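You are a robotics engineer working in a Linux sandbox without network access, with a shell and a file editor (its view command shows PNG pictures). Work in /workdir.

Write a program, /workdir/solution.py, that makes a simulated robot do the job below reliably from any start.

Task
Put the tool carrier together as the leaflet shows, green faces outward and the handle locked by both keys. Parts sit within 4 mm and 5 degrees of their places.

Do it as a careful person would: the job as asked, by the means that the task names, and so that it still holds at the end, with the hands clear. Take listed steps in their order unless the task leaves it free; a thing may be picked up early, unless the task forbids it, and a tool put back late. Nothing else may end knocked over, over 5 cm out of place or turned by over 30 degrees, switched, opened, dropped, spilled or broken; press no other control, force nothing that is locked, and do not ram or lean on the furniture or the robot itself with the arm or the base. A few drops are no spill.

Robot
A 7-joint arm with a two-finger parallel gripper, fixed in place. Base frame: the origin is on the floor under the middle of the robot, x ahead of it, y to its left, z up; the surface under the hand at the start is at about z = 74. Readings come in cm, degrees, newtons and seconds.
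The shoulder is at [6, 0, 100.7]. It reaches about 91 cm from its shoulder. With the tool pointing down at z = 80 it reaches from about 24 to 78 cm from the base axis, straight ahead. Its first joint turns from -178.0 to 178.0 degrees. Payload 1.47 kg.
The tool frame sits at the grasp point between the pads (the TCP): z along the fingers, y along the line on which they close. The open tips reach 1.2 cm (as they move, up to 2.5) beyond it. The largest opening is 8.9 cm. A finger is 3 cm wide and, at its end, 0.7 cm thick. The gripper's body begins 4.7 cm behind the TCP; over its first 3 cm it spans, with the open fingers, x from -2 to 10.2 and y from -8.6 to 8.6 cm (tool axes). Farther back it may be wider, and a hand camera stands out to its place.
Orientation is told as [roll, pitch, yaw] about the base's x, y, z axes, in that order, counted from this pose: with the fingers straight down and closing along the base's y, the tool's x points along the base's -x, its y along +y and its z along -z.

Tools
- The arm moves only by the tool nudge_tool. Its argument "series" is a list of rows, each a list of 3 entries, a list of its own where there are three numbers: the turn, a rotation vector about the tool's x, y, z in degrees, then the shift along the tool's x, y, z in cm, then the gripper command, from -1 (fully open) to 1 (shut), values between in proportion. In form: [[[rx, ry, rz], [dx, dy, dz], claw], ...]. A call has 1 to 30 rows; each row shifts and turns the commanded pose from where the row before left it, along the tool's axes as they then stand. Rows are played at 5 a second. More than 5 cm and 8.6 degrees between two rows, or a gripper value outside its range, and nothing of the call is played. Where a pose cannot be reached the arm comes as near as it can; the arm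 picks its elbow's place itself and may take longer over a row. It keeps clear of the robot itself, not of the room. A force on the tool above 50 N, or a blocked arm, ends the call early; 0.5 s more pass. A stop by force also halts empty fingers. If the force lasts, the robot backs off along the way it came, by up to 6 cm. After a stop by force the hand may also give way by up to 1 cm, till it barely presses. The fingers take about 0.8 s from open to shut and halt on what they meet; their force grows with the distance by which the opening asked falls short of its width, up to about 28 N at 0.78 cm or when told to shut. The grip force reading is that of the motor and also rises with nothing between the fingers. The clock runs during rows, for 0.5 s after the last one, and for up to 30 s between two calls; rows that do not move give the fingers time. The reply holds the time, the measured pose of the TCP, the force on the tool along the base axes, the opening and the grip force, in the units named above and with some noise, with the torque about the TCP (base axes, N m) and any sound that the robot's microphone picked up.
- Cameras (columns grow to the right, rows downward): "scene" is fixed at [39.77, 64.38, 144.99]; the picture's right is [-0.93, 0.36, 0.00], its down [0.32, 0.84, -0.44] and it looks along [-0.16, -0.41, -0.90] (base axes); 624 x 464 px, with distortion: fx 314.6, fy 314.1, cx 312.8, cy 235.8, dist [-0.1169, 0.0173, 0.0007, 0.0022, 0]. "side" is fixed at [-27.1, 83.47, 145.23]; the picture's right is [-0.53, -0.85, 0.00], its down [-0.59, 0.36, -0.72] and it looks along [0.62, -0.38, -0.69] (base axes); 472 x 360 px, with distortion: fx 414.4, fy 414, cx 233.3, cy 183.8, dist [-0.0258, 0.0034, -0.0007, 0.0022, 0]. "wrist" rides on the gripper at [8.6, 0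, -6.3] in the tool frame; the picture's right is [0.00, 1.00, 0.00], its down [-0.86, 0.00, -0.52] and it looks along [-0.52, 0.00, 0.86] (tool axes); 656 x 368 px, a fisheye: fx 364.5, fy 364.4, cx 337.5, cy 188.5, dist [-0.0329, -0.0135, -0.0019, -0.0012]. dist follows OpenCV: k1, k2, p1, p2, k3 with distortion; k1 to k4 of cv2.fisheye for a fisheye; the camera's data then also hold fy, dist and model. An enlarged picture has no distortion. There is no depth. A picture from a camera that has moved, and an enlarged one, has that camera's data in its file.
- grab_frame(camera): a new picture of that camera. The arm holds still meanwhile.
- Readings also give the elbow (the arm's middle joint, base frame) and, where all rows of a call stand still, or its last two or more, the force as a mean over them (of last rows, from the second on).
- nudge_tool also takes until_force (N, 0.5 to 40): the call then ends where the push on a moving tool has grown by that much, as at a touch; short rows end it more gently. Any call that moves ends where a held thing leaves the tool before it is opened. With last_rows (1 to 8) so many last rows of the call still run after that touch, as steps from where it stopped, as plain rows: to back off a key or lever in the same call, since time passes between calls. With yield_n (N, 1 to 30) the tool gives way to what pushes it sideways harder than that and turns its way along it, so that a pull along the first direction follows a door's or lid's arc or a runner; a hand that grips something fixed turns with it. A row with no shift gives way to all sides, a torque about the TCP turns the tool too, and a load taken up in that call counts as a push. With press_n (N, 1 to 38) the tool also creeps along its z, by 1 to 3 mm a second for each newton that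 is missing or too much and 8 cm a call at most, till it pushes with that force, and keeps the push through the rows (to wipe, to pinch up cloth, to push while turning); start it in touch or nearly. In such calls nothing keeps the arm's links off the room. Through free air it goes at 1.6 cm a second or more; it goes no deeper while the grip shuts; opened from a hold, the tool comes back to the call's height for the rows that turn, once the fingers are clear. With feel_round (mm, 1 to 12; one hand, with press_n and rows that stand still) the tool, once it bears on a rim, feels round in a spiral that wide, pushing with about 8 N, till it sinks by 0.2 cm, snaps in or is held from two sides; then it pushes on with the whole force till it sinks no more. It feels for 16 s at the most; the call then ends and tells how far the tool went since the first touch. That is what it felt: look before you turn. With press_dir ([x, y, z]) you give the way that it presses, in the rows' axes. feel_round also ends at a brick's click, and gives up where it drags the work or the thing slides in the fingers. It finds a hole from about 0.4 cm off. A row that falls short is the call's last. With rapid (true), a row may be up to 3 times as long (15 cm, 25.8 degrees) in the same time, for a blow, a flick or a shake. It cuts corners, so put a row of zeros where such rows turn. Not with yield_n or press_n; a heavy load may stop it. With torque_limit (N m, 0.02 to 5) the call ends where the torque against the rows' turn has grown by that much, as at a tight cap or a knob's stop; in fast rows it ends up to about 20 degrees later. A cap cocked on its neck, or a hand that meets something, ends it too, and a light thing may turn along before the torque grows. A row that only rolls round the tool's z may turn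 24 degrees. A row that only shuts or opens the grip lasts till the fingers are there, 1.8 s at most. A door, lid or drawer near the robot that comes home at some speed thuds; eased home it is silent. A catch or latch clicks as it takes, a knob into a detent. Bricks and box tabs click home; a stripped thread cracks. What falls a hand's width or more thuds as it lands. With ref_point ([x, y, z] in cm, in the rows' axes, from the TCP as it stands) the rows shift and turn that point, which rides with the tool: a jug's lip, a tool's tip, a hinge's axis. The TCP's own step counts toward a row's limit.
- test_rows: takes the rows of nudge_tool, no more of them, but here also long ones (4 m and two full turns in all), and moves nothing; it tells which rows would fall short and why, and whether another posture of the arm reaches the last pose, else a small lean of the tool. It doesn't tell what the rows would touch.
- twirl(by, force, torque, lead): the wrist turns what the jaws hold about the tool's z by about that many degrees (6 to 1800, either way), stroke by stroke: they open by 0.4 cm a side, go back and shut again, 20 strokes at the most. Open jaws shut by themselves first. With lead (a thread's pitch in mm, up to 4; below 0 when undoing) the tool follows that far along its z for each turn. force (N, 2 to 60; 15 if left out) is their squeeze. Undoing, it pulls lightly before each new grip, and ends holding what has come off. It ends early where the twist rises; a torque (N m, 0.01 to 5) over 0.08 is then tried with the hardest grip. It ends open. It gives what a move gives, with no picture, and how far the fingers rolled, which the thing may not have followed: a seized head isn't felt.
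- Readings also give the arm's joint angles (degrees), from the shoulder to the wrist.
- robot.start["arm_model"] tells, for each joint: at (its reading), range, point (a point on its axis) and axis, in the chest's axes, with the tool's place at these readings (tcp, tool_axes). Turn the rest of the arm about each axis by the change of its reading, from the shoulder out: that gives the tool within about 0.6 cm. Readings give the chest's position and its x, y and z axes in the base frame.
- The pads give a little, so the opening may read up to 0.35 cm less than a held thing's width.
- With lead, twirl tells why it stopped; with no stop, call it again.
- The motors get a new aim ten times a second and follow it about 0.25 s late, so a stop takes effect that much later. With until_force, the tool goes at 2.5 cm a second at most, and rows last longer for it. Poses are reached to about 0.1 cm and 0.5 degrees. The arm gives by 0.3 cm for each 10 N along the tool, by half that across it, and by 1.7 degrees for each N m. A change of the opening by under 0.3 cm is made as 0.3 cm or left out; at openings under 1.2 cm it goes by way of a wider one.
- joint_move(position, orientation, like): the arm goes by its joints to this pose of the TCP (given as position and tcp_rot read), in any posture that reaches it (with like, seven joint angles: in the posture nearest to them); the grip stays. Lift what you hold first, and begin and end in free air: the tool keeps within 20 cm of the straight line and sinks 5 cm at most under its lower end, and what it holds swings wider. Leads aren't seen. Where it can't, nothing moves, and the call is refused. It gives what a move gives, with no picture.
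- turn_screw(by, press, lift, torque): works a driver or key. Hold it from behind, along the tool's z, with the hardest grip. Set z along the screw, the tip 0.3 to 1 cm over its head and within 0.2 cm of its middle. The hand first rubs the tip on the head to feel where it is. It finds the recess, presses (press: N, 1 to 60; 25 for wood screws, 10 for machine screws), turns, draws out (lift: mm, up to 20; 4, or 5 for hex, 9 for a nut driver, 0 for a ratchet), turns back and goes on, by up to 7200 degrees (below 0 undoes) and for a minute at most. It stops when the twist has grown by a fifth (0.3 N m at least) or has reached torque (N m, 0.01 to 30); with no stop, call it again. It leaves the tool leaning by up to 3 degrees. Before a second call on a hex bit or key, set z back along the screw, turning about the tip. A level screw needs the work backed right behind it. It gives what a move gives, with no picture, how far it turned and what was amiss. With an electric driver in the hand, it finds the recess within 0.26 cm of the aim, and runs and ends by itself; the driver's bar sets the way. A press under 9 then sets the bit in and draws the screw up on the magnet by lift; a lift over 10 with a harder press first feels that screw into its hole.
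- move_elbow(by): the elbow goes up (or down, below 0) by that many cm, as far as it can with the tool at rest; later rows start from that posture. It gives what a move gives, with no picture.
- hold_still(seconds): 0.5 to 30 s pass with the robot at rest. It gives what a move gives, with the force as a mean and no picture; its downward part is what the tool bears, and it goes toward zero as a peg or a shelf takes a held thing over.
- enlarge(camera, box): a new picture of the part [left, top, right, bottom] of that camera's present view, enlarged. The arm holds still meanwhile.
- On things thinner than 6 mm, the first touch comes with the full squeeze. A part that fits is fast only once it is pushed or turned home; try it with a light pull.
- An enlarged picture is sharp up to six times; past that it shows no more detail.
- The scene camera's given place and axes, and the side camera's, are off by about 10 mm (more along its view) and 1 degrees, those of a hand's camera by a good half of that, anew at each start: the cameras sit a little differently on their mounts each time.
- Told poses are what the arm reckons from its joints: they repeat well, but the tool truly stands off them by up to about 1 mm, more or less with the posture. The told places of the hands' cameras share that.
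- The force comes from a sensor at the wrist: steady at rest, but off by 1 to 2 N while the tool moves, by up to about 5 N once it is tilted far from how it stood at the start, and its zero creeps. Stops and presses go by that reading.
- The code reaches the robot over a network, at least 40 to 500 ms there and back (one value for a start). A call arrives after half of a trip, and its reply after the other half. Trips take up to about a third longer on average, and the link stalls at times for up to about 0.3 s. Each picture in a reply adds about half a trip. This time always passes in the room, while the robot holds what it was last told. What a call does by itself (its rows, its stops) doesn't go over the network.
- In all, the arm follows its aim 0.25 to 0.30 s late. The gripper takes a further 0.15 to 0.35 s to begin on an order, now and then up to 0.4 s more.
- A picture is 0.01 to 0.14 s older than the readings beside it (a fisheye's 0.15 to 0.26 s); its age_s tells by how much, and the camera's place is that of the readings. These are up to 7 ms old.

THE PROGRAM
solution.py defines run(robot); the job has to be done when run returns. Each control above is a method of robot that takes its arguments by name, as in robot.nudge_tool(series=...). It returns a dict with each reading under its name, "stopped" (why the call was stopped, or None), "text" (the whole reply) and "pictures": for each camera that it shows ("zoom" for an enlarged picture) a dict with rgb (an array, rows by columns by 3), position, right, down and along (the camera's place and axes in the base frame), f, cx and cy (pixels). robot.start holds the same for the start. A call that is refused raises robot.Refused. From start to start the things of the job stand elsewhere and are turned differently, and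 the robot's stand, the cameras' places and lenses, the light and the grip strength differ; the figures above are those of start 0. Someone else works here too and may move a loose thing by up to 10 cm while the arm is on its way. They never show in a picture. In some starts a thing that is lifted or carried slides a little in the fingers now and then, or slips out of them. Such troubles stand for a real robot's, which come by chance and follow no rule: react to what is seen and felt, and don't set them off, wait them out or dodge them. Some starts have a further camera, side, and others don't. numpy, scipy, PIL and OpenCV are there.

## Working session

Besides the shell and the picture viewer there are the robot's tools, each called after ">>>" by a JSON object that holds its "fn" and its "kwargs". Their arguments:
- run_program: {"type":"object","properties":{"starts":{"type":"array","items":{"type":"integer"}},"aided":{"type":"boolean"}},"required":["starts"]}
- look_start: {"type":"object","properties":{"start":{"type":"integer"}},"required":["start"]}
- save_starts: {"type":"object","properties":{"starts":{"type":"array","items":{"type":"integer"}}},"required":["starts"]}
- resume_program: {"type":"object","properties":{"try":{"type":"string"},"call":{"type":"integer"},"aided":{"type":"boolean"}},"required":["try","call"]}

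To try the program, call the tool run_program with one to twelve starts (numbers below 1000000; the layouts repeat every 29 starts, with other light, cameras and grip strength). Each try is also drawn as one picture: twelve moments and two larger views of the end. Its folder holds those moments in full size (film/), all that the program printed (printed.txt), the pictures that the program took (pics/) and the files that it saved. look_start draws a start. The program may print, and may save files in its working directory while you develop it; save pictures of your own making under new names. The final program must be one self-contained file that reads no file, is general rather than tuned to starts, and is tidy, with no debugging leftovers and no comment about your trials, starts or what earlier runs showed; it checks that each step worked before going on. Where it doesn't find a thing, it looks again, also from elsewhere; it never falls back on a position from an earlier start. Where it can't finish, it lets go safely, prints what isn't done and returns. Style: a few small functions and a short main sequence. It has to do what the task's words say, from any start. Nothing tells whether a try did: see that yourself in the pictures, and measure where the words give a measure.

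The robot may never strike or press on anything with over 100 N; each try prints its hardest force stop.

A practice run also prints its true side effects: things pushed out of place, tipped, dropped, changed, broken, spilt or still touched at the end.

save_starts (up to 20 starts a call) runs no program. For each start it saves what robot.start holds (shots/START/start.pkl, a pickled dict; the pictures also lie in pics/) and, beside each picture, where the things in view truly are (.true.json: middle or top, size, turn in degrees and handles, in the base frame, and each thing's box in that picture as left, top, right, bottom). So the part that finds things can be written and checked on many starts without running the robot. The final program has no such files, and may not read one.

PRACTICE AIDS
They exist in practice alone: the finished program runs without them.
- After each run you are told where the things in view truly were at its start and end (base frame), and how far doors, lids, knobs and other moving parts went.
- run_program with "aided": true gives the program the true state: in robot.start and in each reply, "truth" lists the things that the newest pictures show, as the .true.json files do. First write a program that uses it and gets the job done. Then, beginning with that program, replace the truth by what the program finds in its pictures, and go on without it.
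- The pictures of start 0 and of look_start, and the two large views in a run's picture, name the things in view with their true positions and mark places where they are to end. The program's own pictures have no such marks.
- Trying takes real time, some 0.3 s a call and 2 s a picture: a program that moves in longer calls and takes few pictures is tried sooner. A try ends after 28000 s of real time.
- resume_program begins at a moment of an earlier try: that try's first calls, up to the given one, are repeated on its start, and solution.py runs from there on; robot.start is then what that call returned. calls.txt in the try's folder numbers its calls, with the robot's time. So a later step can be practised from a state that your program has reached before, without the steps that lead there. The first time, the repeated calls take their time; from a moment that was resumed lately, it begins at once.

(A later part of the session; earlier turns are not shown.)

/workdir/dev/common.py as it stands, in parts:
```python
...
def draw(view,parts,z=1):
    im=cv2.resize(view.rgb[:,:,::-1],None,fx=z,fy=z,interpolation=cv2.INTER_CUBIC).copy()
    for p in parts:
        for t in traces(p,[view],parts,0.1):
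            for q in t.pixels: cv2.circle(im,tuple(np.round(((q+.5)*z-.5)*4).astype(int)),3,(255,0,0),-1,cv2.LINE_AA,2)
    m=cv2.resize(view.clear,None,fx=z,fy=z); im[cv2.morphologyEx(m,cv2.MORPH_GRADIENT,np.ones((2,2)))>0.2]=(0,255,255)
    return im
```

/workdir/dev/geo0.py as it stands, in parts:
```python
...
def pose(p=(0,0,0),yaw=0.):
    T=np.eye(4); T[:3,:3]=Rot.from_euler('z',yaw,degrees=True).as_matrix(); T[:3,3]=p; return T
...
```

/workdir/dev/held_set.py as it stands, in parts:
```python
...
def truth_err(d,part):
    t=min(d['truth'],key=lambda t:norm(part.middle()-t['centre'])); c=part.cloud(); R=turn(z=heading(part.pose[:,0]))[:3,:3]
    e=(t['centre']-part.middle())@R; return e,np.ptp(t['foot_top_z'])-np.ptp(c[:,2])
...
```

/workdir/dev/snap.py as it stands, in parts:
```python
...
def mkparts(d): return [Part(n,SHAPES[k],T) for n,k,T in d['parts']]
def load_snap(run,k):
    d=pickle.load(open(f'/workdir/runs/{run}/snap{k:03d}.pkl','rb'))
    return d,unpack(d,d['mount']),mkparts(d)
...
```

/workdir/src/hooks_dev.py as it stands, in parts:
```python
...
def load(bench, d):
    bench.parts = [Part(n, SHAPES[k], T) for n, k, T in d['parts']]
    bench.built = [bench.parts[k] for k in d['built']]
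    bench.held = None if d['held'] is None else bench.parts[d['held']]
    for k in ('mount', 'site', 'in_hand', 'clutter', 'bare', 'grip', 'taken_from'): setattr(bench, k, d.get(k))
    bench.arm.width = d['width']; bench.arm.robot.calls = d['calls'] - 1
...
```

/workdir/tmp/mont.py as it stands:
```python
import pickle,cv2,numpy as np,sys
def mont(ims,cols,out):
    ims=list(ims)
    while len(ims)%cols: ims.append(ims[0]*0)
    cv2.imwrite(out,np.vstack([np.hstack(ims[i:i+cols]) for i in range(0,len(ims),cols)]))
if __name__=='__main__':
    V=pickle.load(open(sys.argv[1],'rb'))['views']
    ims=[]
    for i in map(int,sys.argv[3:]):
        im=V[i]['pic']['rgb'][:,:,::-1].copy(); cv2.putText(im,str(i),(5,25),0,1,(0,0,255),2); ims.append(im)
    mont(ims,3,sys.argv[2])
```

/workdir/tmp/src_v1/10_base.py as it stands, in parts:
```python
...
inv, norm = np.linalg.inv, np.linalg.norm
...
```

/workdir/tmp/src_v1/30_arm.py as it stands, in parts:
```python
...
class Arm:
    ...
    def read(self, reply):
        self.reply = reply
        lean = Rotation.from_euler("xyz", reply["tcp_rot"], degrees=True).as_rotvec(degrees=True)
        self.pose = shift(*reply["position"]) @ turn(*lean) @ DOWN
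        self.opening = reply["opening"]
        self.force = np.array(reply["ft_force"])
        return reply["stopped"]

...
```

```bash
cd /workdir; cat src/hooks_dev.py; ls dev; cat dev/lg.sh dev/held_set.py dev/tr.py dev/snap.py dev/zoom.py; ls runs | tail -30; du -sh runs; df -h /workdir | tail -1
```

```text
import pickle, time, traceback, os
SHAPES = dict(END=END, SLAT=SLAT, SIDE=SIDE, DIVIDER=DIVIDER, HOLDER=HOLDER, BAR=BAR, KEY=KEY, STAND=STAND)
class Enough(Exception): pass
class Counted:
    def __init__(s, robot): s.r, s.calls, s.pics, s.start, s.log, s.Refused, s.truth = robot, 0, 0, robot.start, [], robot.Refused, []
    def __getattr__(s, k):
        def f(**a):
            rep = getattr(s.r, k)(**a); s.calls += 1
            s.log.append((k, a, {x: y for x, y in rep.items() if x != 'pictures'}))
            if rep.get('truth'): s.truth = rep['truth']
            if rep.get('stopped'): note('   STOP', s.calls, rep['stopped'][:90])
            if 'sound' in rep['text'] or 'hear' in rep['text']: note('   SOUND', s.calls, rep['text'][-200:])
            return rep
        return f
def dump(bench):
    ix = lambda p: None if p is None else bench.parts.index(p)
    return dict(mount=bench.mount, parts=[(p.name, [k for k, v in SHAPES.items() if v is p.shape][0], p.pose) for p in bench.parts],
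                built=[ix(p) for p in bench.built], site=bench.site, held=ix(bench.held), in_hand=bench.in_hand, grip=bench.grip,
                taken_from=bench.taken_from, width=bench.arm.width, calls=bench.arm.robot.calls, tool=bench.arm.pose)
def load(bench, d):
    bench.parts = [Part(n, SHAPES[k], T) for n, k, T in d['parts']]
    bench.built = [bench.parts[k] for k in d['built']]
    bench.held = None if d['held'] is None else bench.parts[d['held']]
    for k in ('mount', 'site', 'in_hand', 'clutter', 'bare', 'grip', 'taken_from'): setattr(bench, k, d.get(k))
    bench.arm.width = d['width']; bench.arm.robot.calls = d['calls'] - 1
N, LAST = [0, 0, 0], []
def pack(v): return dict(jpg=cv2.imencode('.jpg', v.rgb, [1, 97, cv2.IMWRITE_JPEG_SAMPLING_FACTOR, 0x111111])[1], f=v.focus, c=v.centre, told=v.told, opening=v.opening)
def keep_view(bench, v): LAST[:] = LAST[-1:] + [(v, dump(bench))]
def keep_tour(bench, views):
    N[1] += 1; note('tour', N[1], 'call', bench.arm.robot.calls)
    pickle.dump(dict(dump(bench), views=[pack(v) for v in views]), open('tour%d.pkl' % N[1], 'wb'))
def flush(): open('log.txt', 'w').write('\n'.join(LOG) + '\n')
def snapshot(bench, what):
    v, pre = LAST[-1]; N[0] += 1
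    LOG[-1] += ' #%d' % N[0]
    truth = bench.arm.robot.truth
    if what == 'measure' and truth:
        h = bench.held; t = min(truth, key=lambda t: norm(h.middle() - t['centre']))
        c = h.cloud(); R = turn(z=heading(h.pose[:, 0]))[:3, :3]
        note('   truth', t['name'], (t['centre'] - h.middle()) @ R, 'tilt', t['tilt'], 'z', np.array(t['foot_top_z']) - [c[:, 2].min(), c[:, 2].max()])
    flush()
    pickle.dump(dict(dump(bench), what=what, pre=pre, truth=truth, other=pack(LAST[0][0]) if what == 'inspect' else None, **pack(v)), open('snap%03d.pkl' % N[0], 'wb'))
def note_inspect(bench, views, before):
    for k, (p, b) in enumerate(zip(bench.built, before)):
        place = carrier_frame(bench) @ STEPS[k][1]
        off = min((untwist(inv(place) @ p.pose @ f) for f in (SAME, REVERSED)), key=lambda v: abs(v[5]))
        note('  inspect' if k == len(before) - 1 else '   also', p.name, likeness(p, views, bench.parts), 'moved', untwist(inv(b) @ p.pose), 'off', off)
def save(bench, tag=None):
    tag = tag or len(bench.built)
    pickle.dump(dict(dump(bench), clutter=bench.clutter, bare=bench.bare), open('state%s.pkl' % tag, 'wb'))
    note('== state', tag, 'call', bench.arm.robot.calls, 'time', bench.arm.reply['time'], 'cpu', round(time.process_time()))
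    if tag == UNTIL: raise Enough()
def troubled(bench, trouble):
    N[2] += 1; note('TROUBLE', len(bench.built), str(trouble)[:80]); save(bench, 'T%d' % N[2]); flush()
    if N[2] >= MAX_TROUBLES: raise Enough()
real_stock, real_run = take_stock, run
def take_stock(bench, stagger):
    global RESUME
    if RESUME:
        tag = RESUME[1]; load(bench, pickle.load(open('/workdir/runs/%s/state%s.pkl' % RESUME, 'rb'))); RESUME = None
        if isinstance(tag, int): return
        free_hand(bench)
    real_stock(bench, stagger)
def run(robot):
    robot = Counted(robot)
    try: real_run(robot)
    except Enough: pass
    except Exception:
        note(traceback.format_exc()[-900:]); print(LOG[-1][-150:])
    flush(); pickle.dump(robot.log, open('calls.pkl', 'wb'))
X0.npy
cal0.py
calls.py
cmd.py
common.py
crop.py
dims0.py
fit.pkl
fit0.py
geo0.py
h0.py
held_set.py
lg.sh
r1.py
r2.py
snap.py
t1.py
t_bar.py
t_c.py
t_det.py
t_key.py
t_ref.py
t_site.py
t_sw.py
tr.py
zoom.py
#!/bin/bash
# lg.sh run from to [extra exclude]
sed -n "/$2/,/$3/p" /workdir/runs/$1/log.txt | grep -v "   go\|STOP.*changed by\|   also\|refit end\|confirm\|detect\|elbow${4:+\\|$4}" | sed 's/  */ /g; s/\[ /[/g; s/-0\. /0 /g; s/ 0\. / 0 /g;s/\([^0-9]\)0\./\1./g' | cut -c1-150
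from snap import *
def held_cases(runs):
    """first measures after each pick, before any contact: (run,k,d,nominal in_hand)"""
    for run in runs:
        L=open(f'/workdir/runs/{run}/log.txt').read().split('\n'); nominal=None; touched=False
        for l in L:
            if l.startswith('  grip'): nominal=None; touched=False
            if 'STOP' in l or l.startswith('  wriggle') or l.startswith('  slide'): touched=True
            if l.startswith('  measure') and not touched:
                k=int(l.split('#')[1]); d=pickle.load(open(f'/workdir/runs/{run}/snap{k:03d}.pkl','rb'))
                if nominal is None: nominal=d['pre']['in_hand']
                yield run,k,d,nominal
def truth_err(d,part):
    t=min(d['truth'],key=lambda t:norm(part.middle()-t['centre'])); c=part.cloud(); R=turn(z=heading(part.pose[:,0]))[:3,:3]
    e=(t['centre']-part.middle())@R; return e,np.ptp(t['foot_top_z'])-np.ptp(c[:,2])
if __name__=='__main__':
    last=None
    for run,k,d,nom in held_cases(sys.argv[1:]):
        p=mkparts(d)[d['held']]; p.pose=d['pre']['tool']@nom; e,h=truth_err(d,p)
        if run!=last: print('\n'+run,end=': '); last=run
        print('%d %s %.1f %.1f %.1f%s;'%(k,p.name[:4],e[0],e[2],h,'*' if max(abs(e[0]),abs(e[2]),abs(h))>0.22 else ''),end=' ')
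from snap import *
# tr.py run snaps: estimated and true middles of the built/held parts in the true carrier frame
for k in map(int,sys.argv[2:]):
    d=pickle.load(open(f'/workdir/runs/{sys.argv[1]}/snap{k:03d}.pkl','rb')); parts=mkparts(d); B=[parts[i] for i in d['built']]
    near=lambda p:min((t for t in d['truth'] if NAMES_T.get(t['name'])==p.name),key=lambda t:norm(p.middle()-t['centre']),default=None)
    F=spanning(B[0].middle(),B[1].middle(),74); e=[near(p) for p in B[:2]]; G=spanning(*[np.array(t['centre']) for t in e],74)
    o=[]
    for p in B+([parts[d['held']]] if d['held'] is not None else []):
        t=near(p); f=lambda v:' '.join('%.2f'%x for x in v)
        o.append('%s est %s true %s'%(p.name[:4],f(apply(inv(F),p.middle())),f(apply(inv(G),np.array(t['centre'])))+' yaw %.0f tilt %d'%(wrap(2*(t['yaw']-heading(G[:,0])))/2,t['tilt']) if t else '-'))
    print(k,'\n   '.join(o[int(os.environ.get('FROM',1)):]))
from common import *
def unpack(d,mount):
    T=d['told']
    return View(dict(rgb=cv2.imdecode(d['jpg'],1),f=d['f'],cx=d['c'][0],cy=d['c'][1],right=T[:3,0],down=T[:3,1],along=T[:3,2],position=T[:3,3]),d['opening'],mount)
def mkparts(d): return [Part(n,SHAPES[k],T) for n,k,T in d['parts']]
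def load_snap(run,k):
    d=pickle.load(open(f'/workdir/runs/{run}/snap{k:03d}.pkl','rb'))
    return d,unpack(d,d['mount']),mkparts(d)
if __name__=='__main__':
    ims=[]
    for k in map(int,sys.argv[2:]):
        d,v,parts=load_snap(sys.argv[1],abs(k)); v=v if k>0 else unpack(d['other'],d['mount']); im=draw(v,parts); cv2.putText(im,str(k),(5,25),0,1,(0,0,255),2); ims.append(im)
    mont(ims,min(3,len(ims)),'../tmp/m.png')
def back(v,pose,px,axis,val):
    T=inv(pose)@v.pose; r=T[:3,:3]@np.r_[(np.array(px)-v.centre)/v.focus,1]; o=T[:3,3]
    return o+r*(val-o[axis])/r[axis]
def profile(v,pose,y,z,xs):
    """colour steps along the part's x at given y,z"""
    P=apply(pose,np.c_[xs,np.full(len(xs),y),np.full(len(xs),z)])
    c=sum(sample(v.smooth,v.pixels(P+d*pose[:3,1])) for d in (-.1,0,.1))/3
    g=norm(np.gradient(c,axis=0),axis=1); k=np.where((g==ndimage.maximum_filter1d(g,7))&(g>0.25*np.percentile(g,98)))[0]
    return [(round(float(xs[i]),2),round(float(g[i]),2)) for i in k]
from snap import *
# zoom.py run x y w k...
run=sys.argv[1]; x,y,w=map(int,sys.argv[2:5]); z=max(1,round(600/w)); A=[];B=[]
for k in map(int,sys.argv[5:]):
    d,v,parts=load_snap(run,k); s=np.s_[(y-w//2)*z:(y+w//2)*z,(x-w//2)*z:(x+w//2)*z]
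    A.append(draw(v,parts,z)[s]); B.append(draw(v,[],z)[s])
cv2.imwrite('../tmp/m.png',np.vstack([np.hstack(A),np.hstack(B)]))
010_start12
010_start18
010_start23
010_start28
010_start3
010_start4
011_start0
012_start0
013_start0
014_start0
015_start0
016_start0
017_start0
018_start0
019_start0
020_start0
021_start0
022_start0
023_start0
024_start0
025_start1
025_start3
025_start4
025_start5
026_start1
026_start3
026_start4
026_start6
026_start7
026_start8
2.0G	runs
/dev/vda        252G  3.6G   78G   5% /
```

View /workdir/start0/pics/000_scene.png

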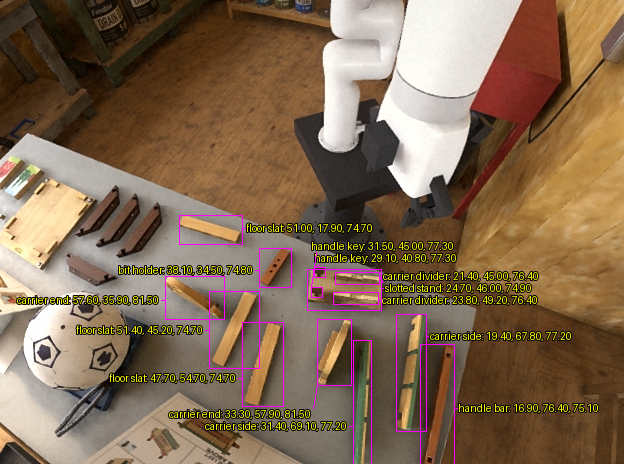

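```bash
cd /workdir; for r in 3 4 6 7 8; do echo "=== $r"; grep -n "== state\|TROUBLE\|^pick\|^tour" runs/026_start$r/log.txt | cut -c1-60 | awk '{printf "%s | ", $0} END {print ""}' | sed 's/== state//g; s/call/c/g; s/time [0-9.]* cpu [0-9]*//g; s/\[[^|]*|/|/g'; done
```

```text
=== 3
6:tour 1 c 38 | 14: 0 c 38  | 24:pick end 0.00 | 42: 1 c 57  | 43:pick end 0.00 | 62: 2 c 75  | 64:pick slat 0.10 | 93: 3 c 97  | 94:pick slat 0.68 | 125: 4 c 119  | 126:pick slat 0.69 | 157: 5 c 142  | 175:pick side 0.19 | 211: 6 c 180  | 212:pick side 0.19 | 244: 7 c 203  | 245:pick divider 1.61 | 288: 8 c 229  | 289:pick divider 1.45 | 333: 9 c 255  | 334:pick bit holder 0.01 | 369: 10 c 276  | 370:pick handle bar 3.32 | 467: 11 c 321  | 468:pick key 0.92 | 549:TROUBLE 11 the key did not go in | 550: T1 c 367  | 567:tour 2 c 415 | 585: 11 c 421  | 586:pick key 0.94 | 667:TROUBLE 11 the key did not go in | 668: T2 c 467  | 685:tour 3 c 515 | 703: 11 c 520  | 704:pick key 0.99 | 785:TROUBLE 11 the key did not go in | 786: T3 c 566  | 806:tour 4 c 616 | 824: 11 c 622  | 825:pick key 0.98 | 906:TROUBLE 11 the key did not go in | 907: T4 c 668  | 925:tour 5 c 717 | 943: 11 c 723  | 944:pick key 0.98 | 1025:TROUBLE 11 the key did not go in | 1026: T5 c 769  | 
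=== 4
4:tour 1 c 36 | 12: 0 c 36  | 16:pick slat 0.00 | 32:pick end 0.00 | 50: 1 c 68  | 51:pick end 0.00 | 70: 2 c 86  | 72:pick slat 0.08 | 101: 3 c 107  | 102:pick slat 0.68 | 132: 4 c 129  | 133:pick slat 0.64 | 164: 5 c 151  | 182:pick side 0.20 | 214: 6 c 185  | 215:pick side 0.21 | 296:TROUBLE 6 the side did not go in | 297: T1 c 230  | 317:tour 2 c 278 | 327:TROUBLE 6 a side was not found | 328: T2 c 278  | 337:tour 3 c 319 | 346:TROUBLE 6 a side was not found | 347: T3 c 319  | 355:tour 4 c 360 | 364:TROUBLE 6 a side was not found | 365: T4 c 360  | 373:tour 5 c 401 | 382:TROUBLE 6 a side was not found | 383: T5 c 401  | 
=== 6
7:tour 1 c 40 | 15: 0 c 40  | 25:pick slat 0.00 | 41:pick end 0.00 | 60: 1 c 76  | 61:pick end 0.00 | 81: 2 c 94  | 83:pick slat 0.50 | 112: 3 c 117  | 113:pick slat 0.60 | 144: 4 c 141  | 145:pick slat 1.08 | 176:TROUBLE 4 the slat does not sit in its place | 177: T1 c 163  | 184:tour 2 c 203 | 202: 4 c 208  | 203:pick slat 1.55 | 209:TROUBLE 4 the slat is not in the fingers | 210: T2 c 215  | 217:tour 3 c 255 | 234: 4 c 259  | 235:pick slat 1.57 | 237:TROUBLE 4 the slat is not where it was | 238: T3 c 262  | 245:tour 4 c 302 | 263: 4 c 307  | 264:pick slat 1.55 | 269:TROUBLE 4 the slat is not in the fingers | 270: T4 c 314  | 276:tour 5 c 353 | 294: 4 c 357  | 295:pick slat 20.66 | 300:TROUBLE 4 the slat is not in the fingers | 301: T5 c 364  | 
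=== 7
5:tour 1 c 37 | 13: 0 c 37  | 17:pick slat 0.00 | 33:pick slat 0.00 | 49:pick end 0.00 | 67: 1 c 86  | 68:pick end 0.00 | 88: 2 c 105  | 90:pick slat 0.14 | 118: 3 c 128  | 119:pick slat 0.64 | 149: 4 c 150  | 150:pick slat 0.72 | 181: 5 c 173  | 222:TROUBLE 5 the slats do not lie close together | 223: T1 c 205  | 228:tour 2 c 242 | 245: 5 c 246  | 286:TROUBLE 5 the slats do not lie close together | 287: T2 c 278  | 293:tour 3 c 316 | 310: 5 c 320  | 327:TROUBLE 4 the slat does not sit in its place | 328: T3 c 333  | 335:tour 4 c 372 | 352: 4 c 376  | 353:pick slat 11.74 | 358:TROUBLE 4 the slat is not in the fingers | 359: T4 c 382  | 365:tour 5 c 421 | 377:TROUBLE 4 a slat was not found | 378: T5 c 421  | 
=== 8
6:tour 1 c 38 | 14: 0 c 38  | 24:pick slat 0.00 | 39:pick slat 0.00 | 55:pick end 0.04 | 73: 1 c 88  | 74:pick end 0.00 | 76:TROUBLE 1 the end is not where it was | 77: T1 c 90  | 82:tour 2 c 127 | 100: 1 c 132  | 101:pick end 0.00 | 120: 2 c 150  | 122:pick slat 0.14 | 151: 3 c 171  | 152:pick slat 0.64 | 182: 4 c 193  | 183:pick slat 0.64 | 214: 5 c 217  | 232:pick side 0.20 | 296: 6 c 268  | 297:pick side 0.24 | 329: 7 c 289  | 330:pick divider 1.54 | 365: 8 c 311  | 366:pick divider 1.53 | 401:TROUBLE 8 the divider does not sit in its place | 402: T2 c 332  | 410:tour 3 c 372 | 427: 8 c 376  | 428:pick divider 1.68 | 430:TROUBLE 8 the divider is not where it was | 431: T3 c 378  | 437:tour 4 c 416 | 454: 8 c 420  | 455:pick divider 1.71 | 457:TROUBLE 8 the divider is not where it was | 458: T4 c 422  | 464:tour 5 c 460 | 473:TROUBLE 8 a divider was not found | 474: T5 c 460  | 
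```

```bash
cd /workdir; dev/lg.sh 026_start3 "== state 10" "TROUBLE" | head -90
```

```text
== state 10 call 276 time 677.90 cpu 49
pick handle bar 3.32 [12.37 0 3.16] 20.00 3.80 -8 [33.8 65.32 77.2 150.51 9.85 17.42]
 sight handle bar .54 [.02 .05 0 . 0 .03] #40
 grip 1.81 [.4 -.7 .5]
 refit handle bar 42.48 65.80 39.90 62.80 [.13 0 -.09 0 1.93 0 ]
 measure .68 [.06 .09 .01 0 -.01 0 ] carrier [0 0 0 0 0 -.] #41
 truth handle bar [-.19 -.08 .1 ] tilt 0 z [.01 .1 ]
 bar 23.62 21.40 False 0
 slide 1.70 [-.02 .01 -.07] force 1.82 [-1.4 -1.2 .7] [.02, -.05, .05]
 refit handle bar 35.00 62.00 52.00 73.00 [.06 .02 -.08 0 -3.7 -.03]
 measure .69 [-.03 .01 0 0 -.1 .01] carrier [0 0 0 0 0 -.] #42
 truth handle bar [-.15 -.14 .04] tilt 0 z [-.06 .03]
 bar 21.37 19.50 False 0
 slide 1.87 [. 0 -.] force -.27 [.3 .1 .1] [-.03, .02, .02]
 refit handle bar 10.68 18.80 9.84 18.80 [-.09 0 .18 0 -1.16 .01]
 measure .72 [-.02 0 .01 0 -.12 .01] carrier [0 0 0 . 0 -.] #43
 truth handle bar [-.13 -.09 -.07] tilt 0 z [-.14 -.01]
 bar 19.44 15.00 False 0
 slide 4.44 [. 0 .] force -.42 [.3 .3 .4] [-.05, .04, .01]
 refit handle bar 4.00 12.00 1.00 10.00 [-.08 0 .17 0 -.88 0 ]
 measure .73 [0 0 .01 0 -.07 .02] carrier [0 0 0 0 0 -.] #44
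 truth handle bar [-.1 -.09 .01] tilt 1 z [-.03 .04]
 bar 14.94 10.00 False 0
 slide 4.94 [. 0 .] force -.20 [.3 0 .4] [-.02, .04, .02]
 refit handle bar 85.52 128.40 79.93 112.40 [.05 .02 -1. 0 12.35 -.01]
 measure .68 [. -.01 .01 0 -.06 .02] carrier [1.17 -.07 -.02 0 0 -.69] #45
 truth handle bar [-.13 -.15 .01] tilt 0 z [-.01 .03]
 bar 11.18 10.00 False 0
 slide 1.18 [. 0 .] force -.47 [.6 .1 .3] [-.04, .03, -.02]
 refit handle bar 39.78 60.00 21.75 61.00 [.06 0 -.39 0 3.69 0 ]
 measure .74 [-.01 -.01 0 0 -.2 0 ] carrier [.01 .01 -.05 0 -.01 -.04] #46
 truth handle bar [-.14 -.11 -.03] tilt 0 z [.01 .03]
 bar 9.92 4.60 False 0
 slide 5.32 [. 0 -.] force -.42 [.4 .2 0 ] [-.05, .04, .02]
 refit handle bar 1.00 9.00 2.00 10.00 [-.05 0 .15 0 -.48 0 ]
 measure .78 [0 -.01 .01 0 .02 .01] carrier [-.04 .01 -.02 0 -.02 .05] #47
 truth handle bar [-.14 -.12 .03] tilt 0 z [-.01 -.03]
 bar 4.56 2.80 False 0
 slide 1.76 [-.07 .06 -.01] force -.35 [.3 .2 .2] [-.04, .03, .0]
 refit handle bar 82.36 109.80 55.60 92.80 [-.05 0 -.79 0 13.12 0 ]
 measure .73 [.01 .01 .01 0 -.03 0 ] carrier [-.01 .03 .01 0 -.02 -.08] #48
 truth handle bar [-.19 -.1 0 ] tilt 0 z [.01 0 ]
 bar 2.84 1.80 False 0
 slide 1.04 [. 0 .01] force -.41 [.5 .1 0 ] [-.05, .06, .02]
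 refit handle bar 26.10 54.00 2.04 36.00 [.08 0 -.38 0 4.34 -.01]
 measure .70 [-.01 .02 0 0 -.02 .01] carrier [.01 -.01 0 0 -.02 0 ] #49
 truth handle bar [-.18 -.12 -.02] tilt 0 z [0 .05]
 bar 1.77 .90 False 0
 slide .87 [.01 -.01 0 ] force -.48 [.5 .2 .2] [-.05, .06, .02]
 refit handle bar 36.84 60.80 8.91 43.80 [.13 0 -.48 0 4.32 0 ]
 measure .68 [-.04 .01 0 0 -.07 0 ] carrier [.02 -.01 0 .01 -.02 -.02] #50
 truth handle bar [-.13 -.12 -.01] tilt 0 z [. -.03]
 bar .88 .00 False 0
 slide .88 [.01 -.01 .01] force -.42 [.4 .2 .3] [-.05, .04, .02]
 refit handle bar 34.90 68.80 34.65 43.80 [-.68 0 .14 0 -.19 0 ]
 measure .63 [-.64 0 .14 0 -.08 0 ] carrier [-.03 .01 0 . .01 .03] #51
 truth handle bar [.5 -.11 -.13] tilt 0 z [-.1 -.16]
 bar -.70 .00 False 0
 slide -.70 [.01 -.01 .02] force -.34 [.4 .1 .6] [-.09, .03, -.01]
 refit handle bar 10.99 28.80 21.82 37.00 [-.1 0 .22 0 -2.2 0 ]
 measure .62 [-.12 .02 .22 0 -2.25 -.01] carrier [.03 .01 0 . -.01 .06] #52
 truth handle bar [.7 -.12 .14] tilt 0 z [.64 -.37]
 refit handle bar 19.75 61.20 21.56 69.80 [.18 0 .11 -.1 1.81 -.25]
 inspect handle bar .56 moved [-.05 -.01 .08 -.02 .13 .42] off [.01 .03 -.07 .23 2.26 .47] #53
== state 11 call 321 time 784.40 cpu 55
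pick key .92 [. 0 7.01] .00 1.70 0 [6.95 31.36 81.57 79.57 0 -.01]
 sight key .67 [.06 .07 -.02 -.04 0 .07] #54
 grip .80 [. .3 .2]
 refit key 1.40 9.40 .80 8.80 [.09 0 -.08 0 .49 0 ]
 measure .73 [-.09 .03 -.01 0 .06 0 ] carrier [-.01 .05 -.01 0 -.01 .08] #55
 truth handle key [-.01 -.12 0 ] tilt 1 z [. -.]
 lower [.03 -.08 .06 -.1 -.14 -.26] [. .3 .4]
 refit key 15.50 40.00 7.00 37.20 [.37 -.01 -.28 0 2.23 0 ]
 measure .73 [-.02 0 0 -.01 .05 0 ] carrier [.01 -.03 0 0 0 -.04] #56
 truth handle key [.06 -.04 -.01] tilt 1 z [-.01 -.01]
 lower [-.04 .06 3.27 -.01 -.09 -.22] [-.2 .2 .8]
 wriggle [.02 .04 3.26 -.01 -.49 -.22] [-.7 .4 4.4]
 lower [.02 .05 3.27 -.01 -.49 -.22] [.2 0 1.3]
 wriggle [-.02 0 3.25 .09 -.59 -.32] [. -.2 4.8]
 lower [0 0 3.26 .09 -.79 -.32] [. -.2 1.6]
 refit key 2.00 10.40 .40 8.80 [.24 0 -.23 0 1.04 0 ]
 measure .68 [-.02 .06 -.01 .02 0 0 ] carrier [0 -.02 -.01 0 -.01 .03] #57
 truth handle key [.03 -.08 -.01] tilt 0 z [-.01 -.02]
 lower [.02 -.04 .01 .11 -.29 -.15] [.2 0 .2]
 refit key 54.65 65.00 30.79 67.20 [.09 .01 0 0 4.3 0 ]
 measure .71 [.03 -.03 0 -.01 .02 0 ] carrier [.05 .03 0 0 0 -.03] #58
 truth handle key [-.01 -.1 -.05] tilt 0 z [-.04 .05]
 lower [.02 .06 3.31 .2 -.27 -.12] [-.1 -.2 .7]
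 wriggle [.01 .05 3.3 .2 -.57 -.12] [-1.3 .6 5.5]
 lower [.03 .06 3.31 .2 -.37 -.12] [-.3 .2 1.2]
```

```bash
cd /workdir/dev; cat common.py; python3 - <<'E'
from snap import *
ims=[]
for run,k in (('026_start3',41),('026_start3',51),('026_start1',15),('026_start1',16),('026_start3',55),('026_start3',56)):
    d,v,parts=load_snap(run,k); im=draw(v,[]); cv2.putText(im,'%s %d %s'%(run,k,d['what']),(5,25),0,1,(0,0,255),2); ims.append(im)
mont(ims,3,'../tmp/m.png')
E
```

```text
import os,sys,pickle,json,time,glob
sys.path.insert(0,'/workdir'); sys.path.insert(0,'/workdir/tmp')
import numpy as np, cv2
import solution as S
from solution import *
from mont import mont
from lay import things
NAMES_T={'carrier end':'end','floor slat':'slat','carrier side':'side','bit holder':'bit holder','handle bar':'handle bar','slotted stand':'stand','carrier divider':'divider','handle key':'key'}
def true_pose(t):
    n=NAMES_T[t['name']]; T=shift(*t['centre'][:2],t['foot_top_z'][0])@turn(z=t['yaw'])
    if n=='end': T=T@shift(-0.7)@turn(z=-90)
    if n in('divider','key'): T=T@turn(z=90)
    return n,T
def draw(view,parts,z=1):
    im=cv2.resize(view.rgb[:,:,::-1],None,fx=z,fy=z,interpolation=cv2.INTER_CUBIC).copy()
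    for p in parts:
        for t in traces(p,[view],parts,0.1):
            for q in t.pixels: cv2.circle(im,tuple(np.round(((q+.5)*z-.5)*4).astype(int)),3,(255,0,0),-1,cv2.LINE_AA,2)
    m=cv2.resize(view.clear,None,fx=z,fy=z); im[cv2.morphologyEx(m,cv2.MORPH_GRADIENT,np.ones((2,2)))>0.2]=(0,255,255)
    return im
```

View /workdir/tmp/m.png

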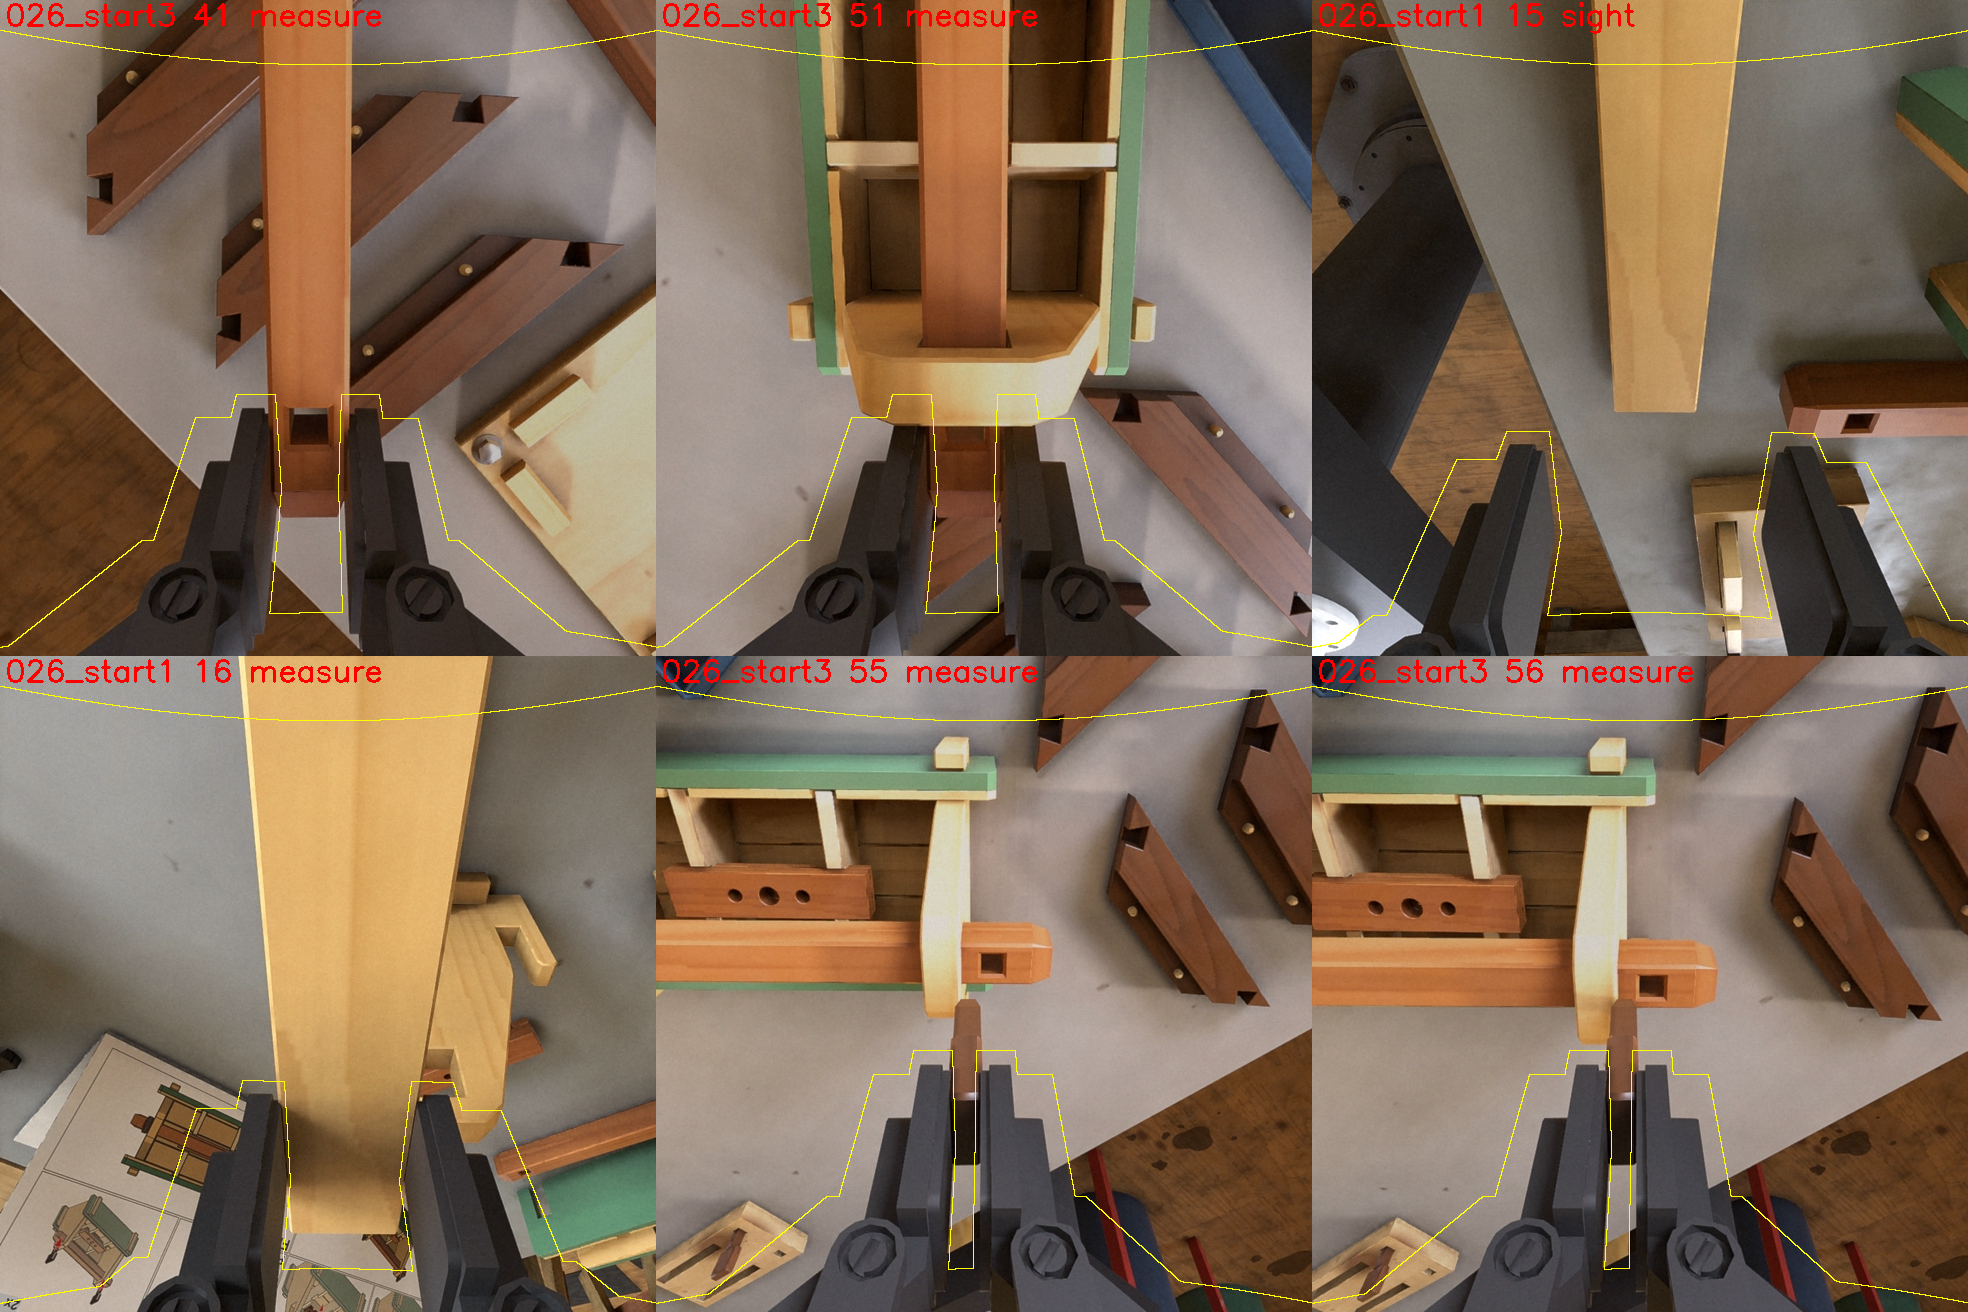

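```bash
cd /workdir/dev; cat > t_held.py <<'E'
from held_set import *
RUNS='025_start1 025_start3 025_start4 025_start5 026_start1 026_start3 026_start4 026_start6 026_start7 026_start8'.split()
def cases():
    for run in RUNS:
        L=open(f'/workdir/runs/{run}/log.txt').read().split('\n'); nominal=None; touched=False
        for l in L:
            if l.startswith('  grip'): nominal=None; touched=False
            if l.startswith('  wriggle'): touched=True
            if l.startswith('  measure') and not touched:
                k=int(l.split('#')[1]); d=pickle.load(open(f'/workdir/runs/{run}/snap{k:03d}.pkl','rb'))
                if nominal is None: nominal=d['pre']['in_hand']
                parts=mkparts(d); p=parts[d['held']]; p.pose=d['pre']['tool']@nominal
                e,h=truth_err(d,p)
                yield run,k,d,parts,p,e,h
if __name__=='__main__':
    import collections
    C=collections.defaultdict(list)
    for run,k,d,parts,p,e,h in cases():
        if max(abs(e[0]),abs(e[2]),abs(h))>0.22: print(run,k,p.name,e.round(2),round(h,2))
        else: C[p.name].append(np.r_[e,h])
    for n,v in C.items(): print(n,len(v),np.mean(v,0).round(2),np.std(v,0).round(2))
E
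python3 t_held.py
```

```text
Traceback (most recent call last):
  File "/workdir/dev/t_held.py", line 18, in <module>
    for run,k,d,parts,p,e,h in cases():
                               ~~~~~^^
  File "/workdir/dev/t_held.py", line 11, in cases
    if nominal is None: nominal=d['pre']['in_hand']
                                ~^^^^^^^
KeyError: 'pre'
```

```bash
cd /workdir/dev; sed -i "s/^RUNS='025_start1 025_start3 025_start4 025_start5 /RUNS='/" t_held.py; python3 t_held.py; cd ..; dev/lg.sh 026_start3 "== state 3" "== state 4"; dev/lg.sh 026_start1 "== state 4" "== state 5"
```

```text
026_start1 16 slat [ 0.11 -0.03 -0.48] 1.47
026_start1 17 slat [ 0.11  0.05 -0.41] 1.47
026_start1 20 slat [ 0.04  0.01 -0.37] 1.26
026_start1 21 slat [ 0.17 -0.04  1.13] 5.6
026_start3 13 slat [ 0.06 -0.05  1.02] 4.43
026_start3 47 handle bar [-0.12 -0.05 -0.04] -0.24
026_start3 48 handle bar [-0.17 -0.03 -0.07] -0.26
026_start3 50 handle bar [-0.15 -0.03 -0.1 ] -0.26
026_start3 51 handle bar [-0.17 -0.03 -0.09] -0.26
026_start3 52 handle bar [-0.06 -0.01 -0.1 ] -0.26
slat 39 [-0.01  0.    0.01  0.  ] [0.06 0.04 0.03 0.04]
end 12 [0.03 0.01 0.01 0.02] [0.1  0.04 0.03 0.05]
side 16 [ 0.    0.   -0.04  0.01] [0.08 0.03 0.04 0.05]
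divider 8 [-0.02  0.   -0.    0.  ] [0.03 0.03 0.04 0.04]
bit holder 2 [ 0.06 -0.02  0.02  0.01] [0.02 0.02 0.01 0.02]
handle bar 7 [-0.12 -0.02 -0.03  0.07] [0.02 0.03 0.08 0.12]
key 10 [-0.11 -0.04  0.01  0.02] [0.03 0.04 0.04 0.04]
== state 3 call 97 time 242.80 cpu 32
pick slat .68 [4.18 0 3.49] -11.00 5.00 0 [-33.76 37.82 77.51 22.23 -4.16 10.18]
 sight slat .85 [.03 .02 0 0 . -.08] #11
 grip 3.00 [-.2 -.3 .2]
 refit slat 2.00 10.00 7.00 17.00 [.32 0 -.07 0 .94 -.03]
 measure .69 [.38 -.06 -.05 -.01 .89 .04] carrier [.07 .02 .01 0 0 .07] #12
 truth floor slat [-.39 .02 -.01] tilt 0 z [0 -.12]
 lower [.07 -.05 .08 -.19 -.1 -.25] [.1 -.3 -.4]
 refit slat 4.94 130.00 103.00 118.00 [-.86 -.12 .22 0 12.32 .06]
 measure .75 [-.86 -.06 .23 .01 12.34 .04] carrier [-.04 .04 .02 0 . -.2 ] #13
 truth floor slat [.74 .08 -.11] tilt 15 z [-.5 .17]
 lower [-.09 -.01 .27 -.09 -.1 -.05] [-.2 -.3 -.4]
 refit slat 75.47 95.80 50.06 66.20 [.03 .02 -.3 0 -.83 -.11]
 inspect slat .80 moved [.08 -.1 .04 -.01 0 .32] off [.04 -.06 0 -.01 0 .15] #14
== state 4 call 119 time 295.00 cpu 34
== state 4 call 156 time 346.60 cpu 28
pick slat 1.09 [-4.18 0 3.49] -11.00 3.90 0 [-45.74 53.03 77.47 58.46 -9.37 5.75]
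 sight slat .86 [-.13 -.01 0 0 0 .07] #19
 grip 2.99 [-.1 .3 .4]
 refit slat 37.37 118.00 99.00 127.00 [-.33 -.13 -.27 -.01 3.49 -.06]
 measure .70 [-.41 -.04 -.24 0 3.66 0 ] carrier [-.05 .01 0 0 0 .33] #20
 truth floor slat [.55 .04 .15] tilt 4 z [-.02 .21]
 lower [-.07 .01 -.04 0 . -.02] [-.5 .3 .2]
 refit slat 1.65 143.00 42.64 176.00 [.95 -.02 -1.02 0 -6.38 0 ]
 measure .21 [.96 0 -1.02 0 -6.39 0 ] carrier [.07 -.02 -.07 .01 .01 .12] #21
 truth floor slat [-.47 -.01 2.22] tilt 19 z [-.18 4.61]
 lower [0 .01 .03 -.1 0 -.11] [-.3 -.2 -.1]
 refit slat 3.00 11.00 19.00 30.00 [.02 -.06 -.18 0 .65 -.4 ]
 inspect slat .85 moved [.02 -.16 -.17 0 .66 -.68] off [-.03 .11 -.18 0 -.66 -.24] #22
== state 5 call 180 time 396.00 cpu 29
```

```bash
cd /workdir/dev; cat > t_held.py <<'E'
from held_set import *
import collections
RUNS='025_start1 025_start3 025_start4 025_start5 026_start1 026_start3 026_start4 026_start6 026_start7 026_start8'.split()
def cases(runs=RUNS):
    for run in runs:
        L=open(f'/workdir/runs/{run}/log.txt').read().split('\n'); nominal=None; touched=False
        for l in L:
            if l.startswith('  grip'): nominal=None; touched=False
            if l.startswith('  wriggle'): touched=True
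            if l.startswith('  measure') and not touched and '#' in l:
                k=int(l.split('#')[1].split()[0]); d=pickle.load(open(f'/workdir/runs/{run}/snap{k:03d}.pkl','rb'))
                if d['held'] is None or not d.get('truth'): continue
                if nominal is None: nominal=d.get('pre',d)['in_hand']
                parts=mkparts(d); p=parts[d['held']]; tool=p.pose@inv(d['in_hand']); p.pose=tool@nominal
                e,h=truth_err(d,p)
                yield run,k,d,parts,p,tool,e,h
if __name__=='__main__':
    C=collections.defaultdict(list)
    for run,k,d,parts,p,tool,e,h in cases():
        if max(abs(e[0]),abs(e[2]),abs(h))>0.28: print(run,k,p.name,e.round(2),round(h,2))
        else: C[p.name].append(np.r_[e,h])
    for n,v in C.items(): print(n,len(v),np.mean(v,0).round(2),np.std(v,0).round(2))
E
python3 t_held.py
```

```text
026_start1 16 slat [ 0.11 -0.03 -0.48] 1.47
026_start1 17 slat [ 0.11  0.05 -0.41] 1.47
026_start1 20 slat [ 0.04  0.01 -0.37] 1.26
026_start1 21 slat [ 0.17 -0.04  1.13] 5.6
026_start3 13 slat [ 0.06 -0.05  1.02] 4.43
slat 39 [-0.01  0.    0.01  0.  ] [0.06 0.04 0.03 0.04]
end 12 [0.03 0.01 0.01 0.02] [0.1  0.04 0.03 0.05]
side 16 [ 0.    0.   -0.04  0.01] [0.08 0.03 0.04 0.05]
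divider 8 [-0.02  0.   -0.    0.  ] [0.03 0.03 0.04 0.04]
bit holder 2 [ 0.06 -0.02  0.02  0.01] [0.02 0.02 0.01 0.02]
handle bar 12 [-0.13 -0.03 -0.05 -0.07] [0.03 0.02 0.06 0.18]
key 10 [-0.11 -0.04  0.01  0.02] [0.03 0.04 0.04 0.04]
```

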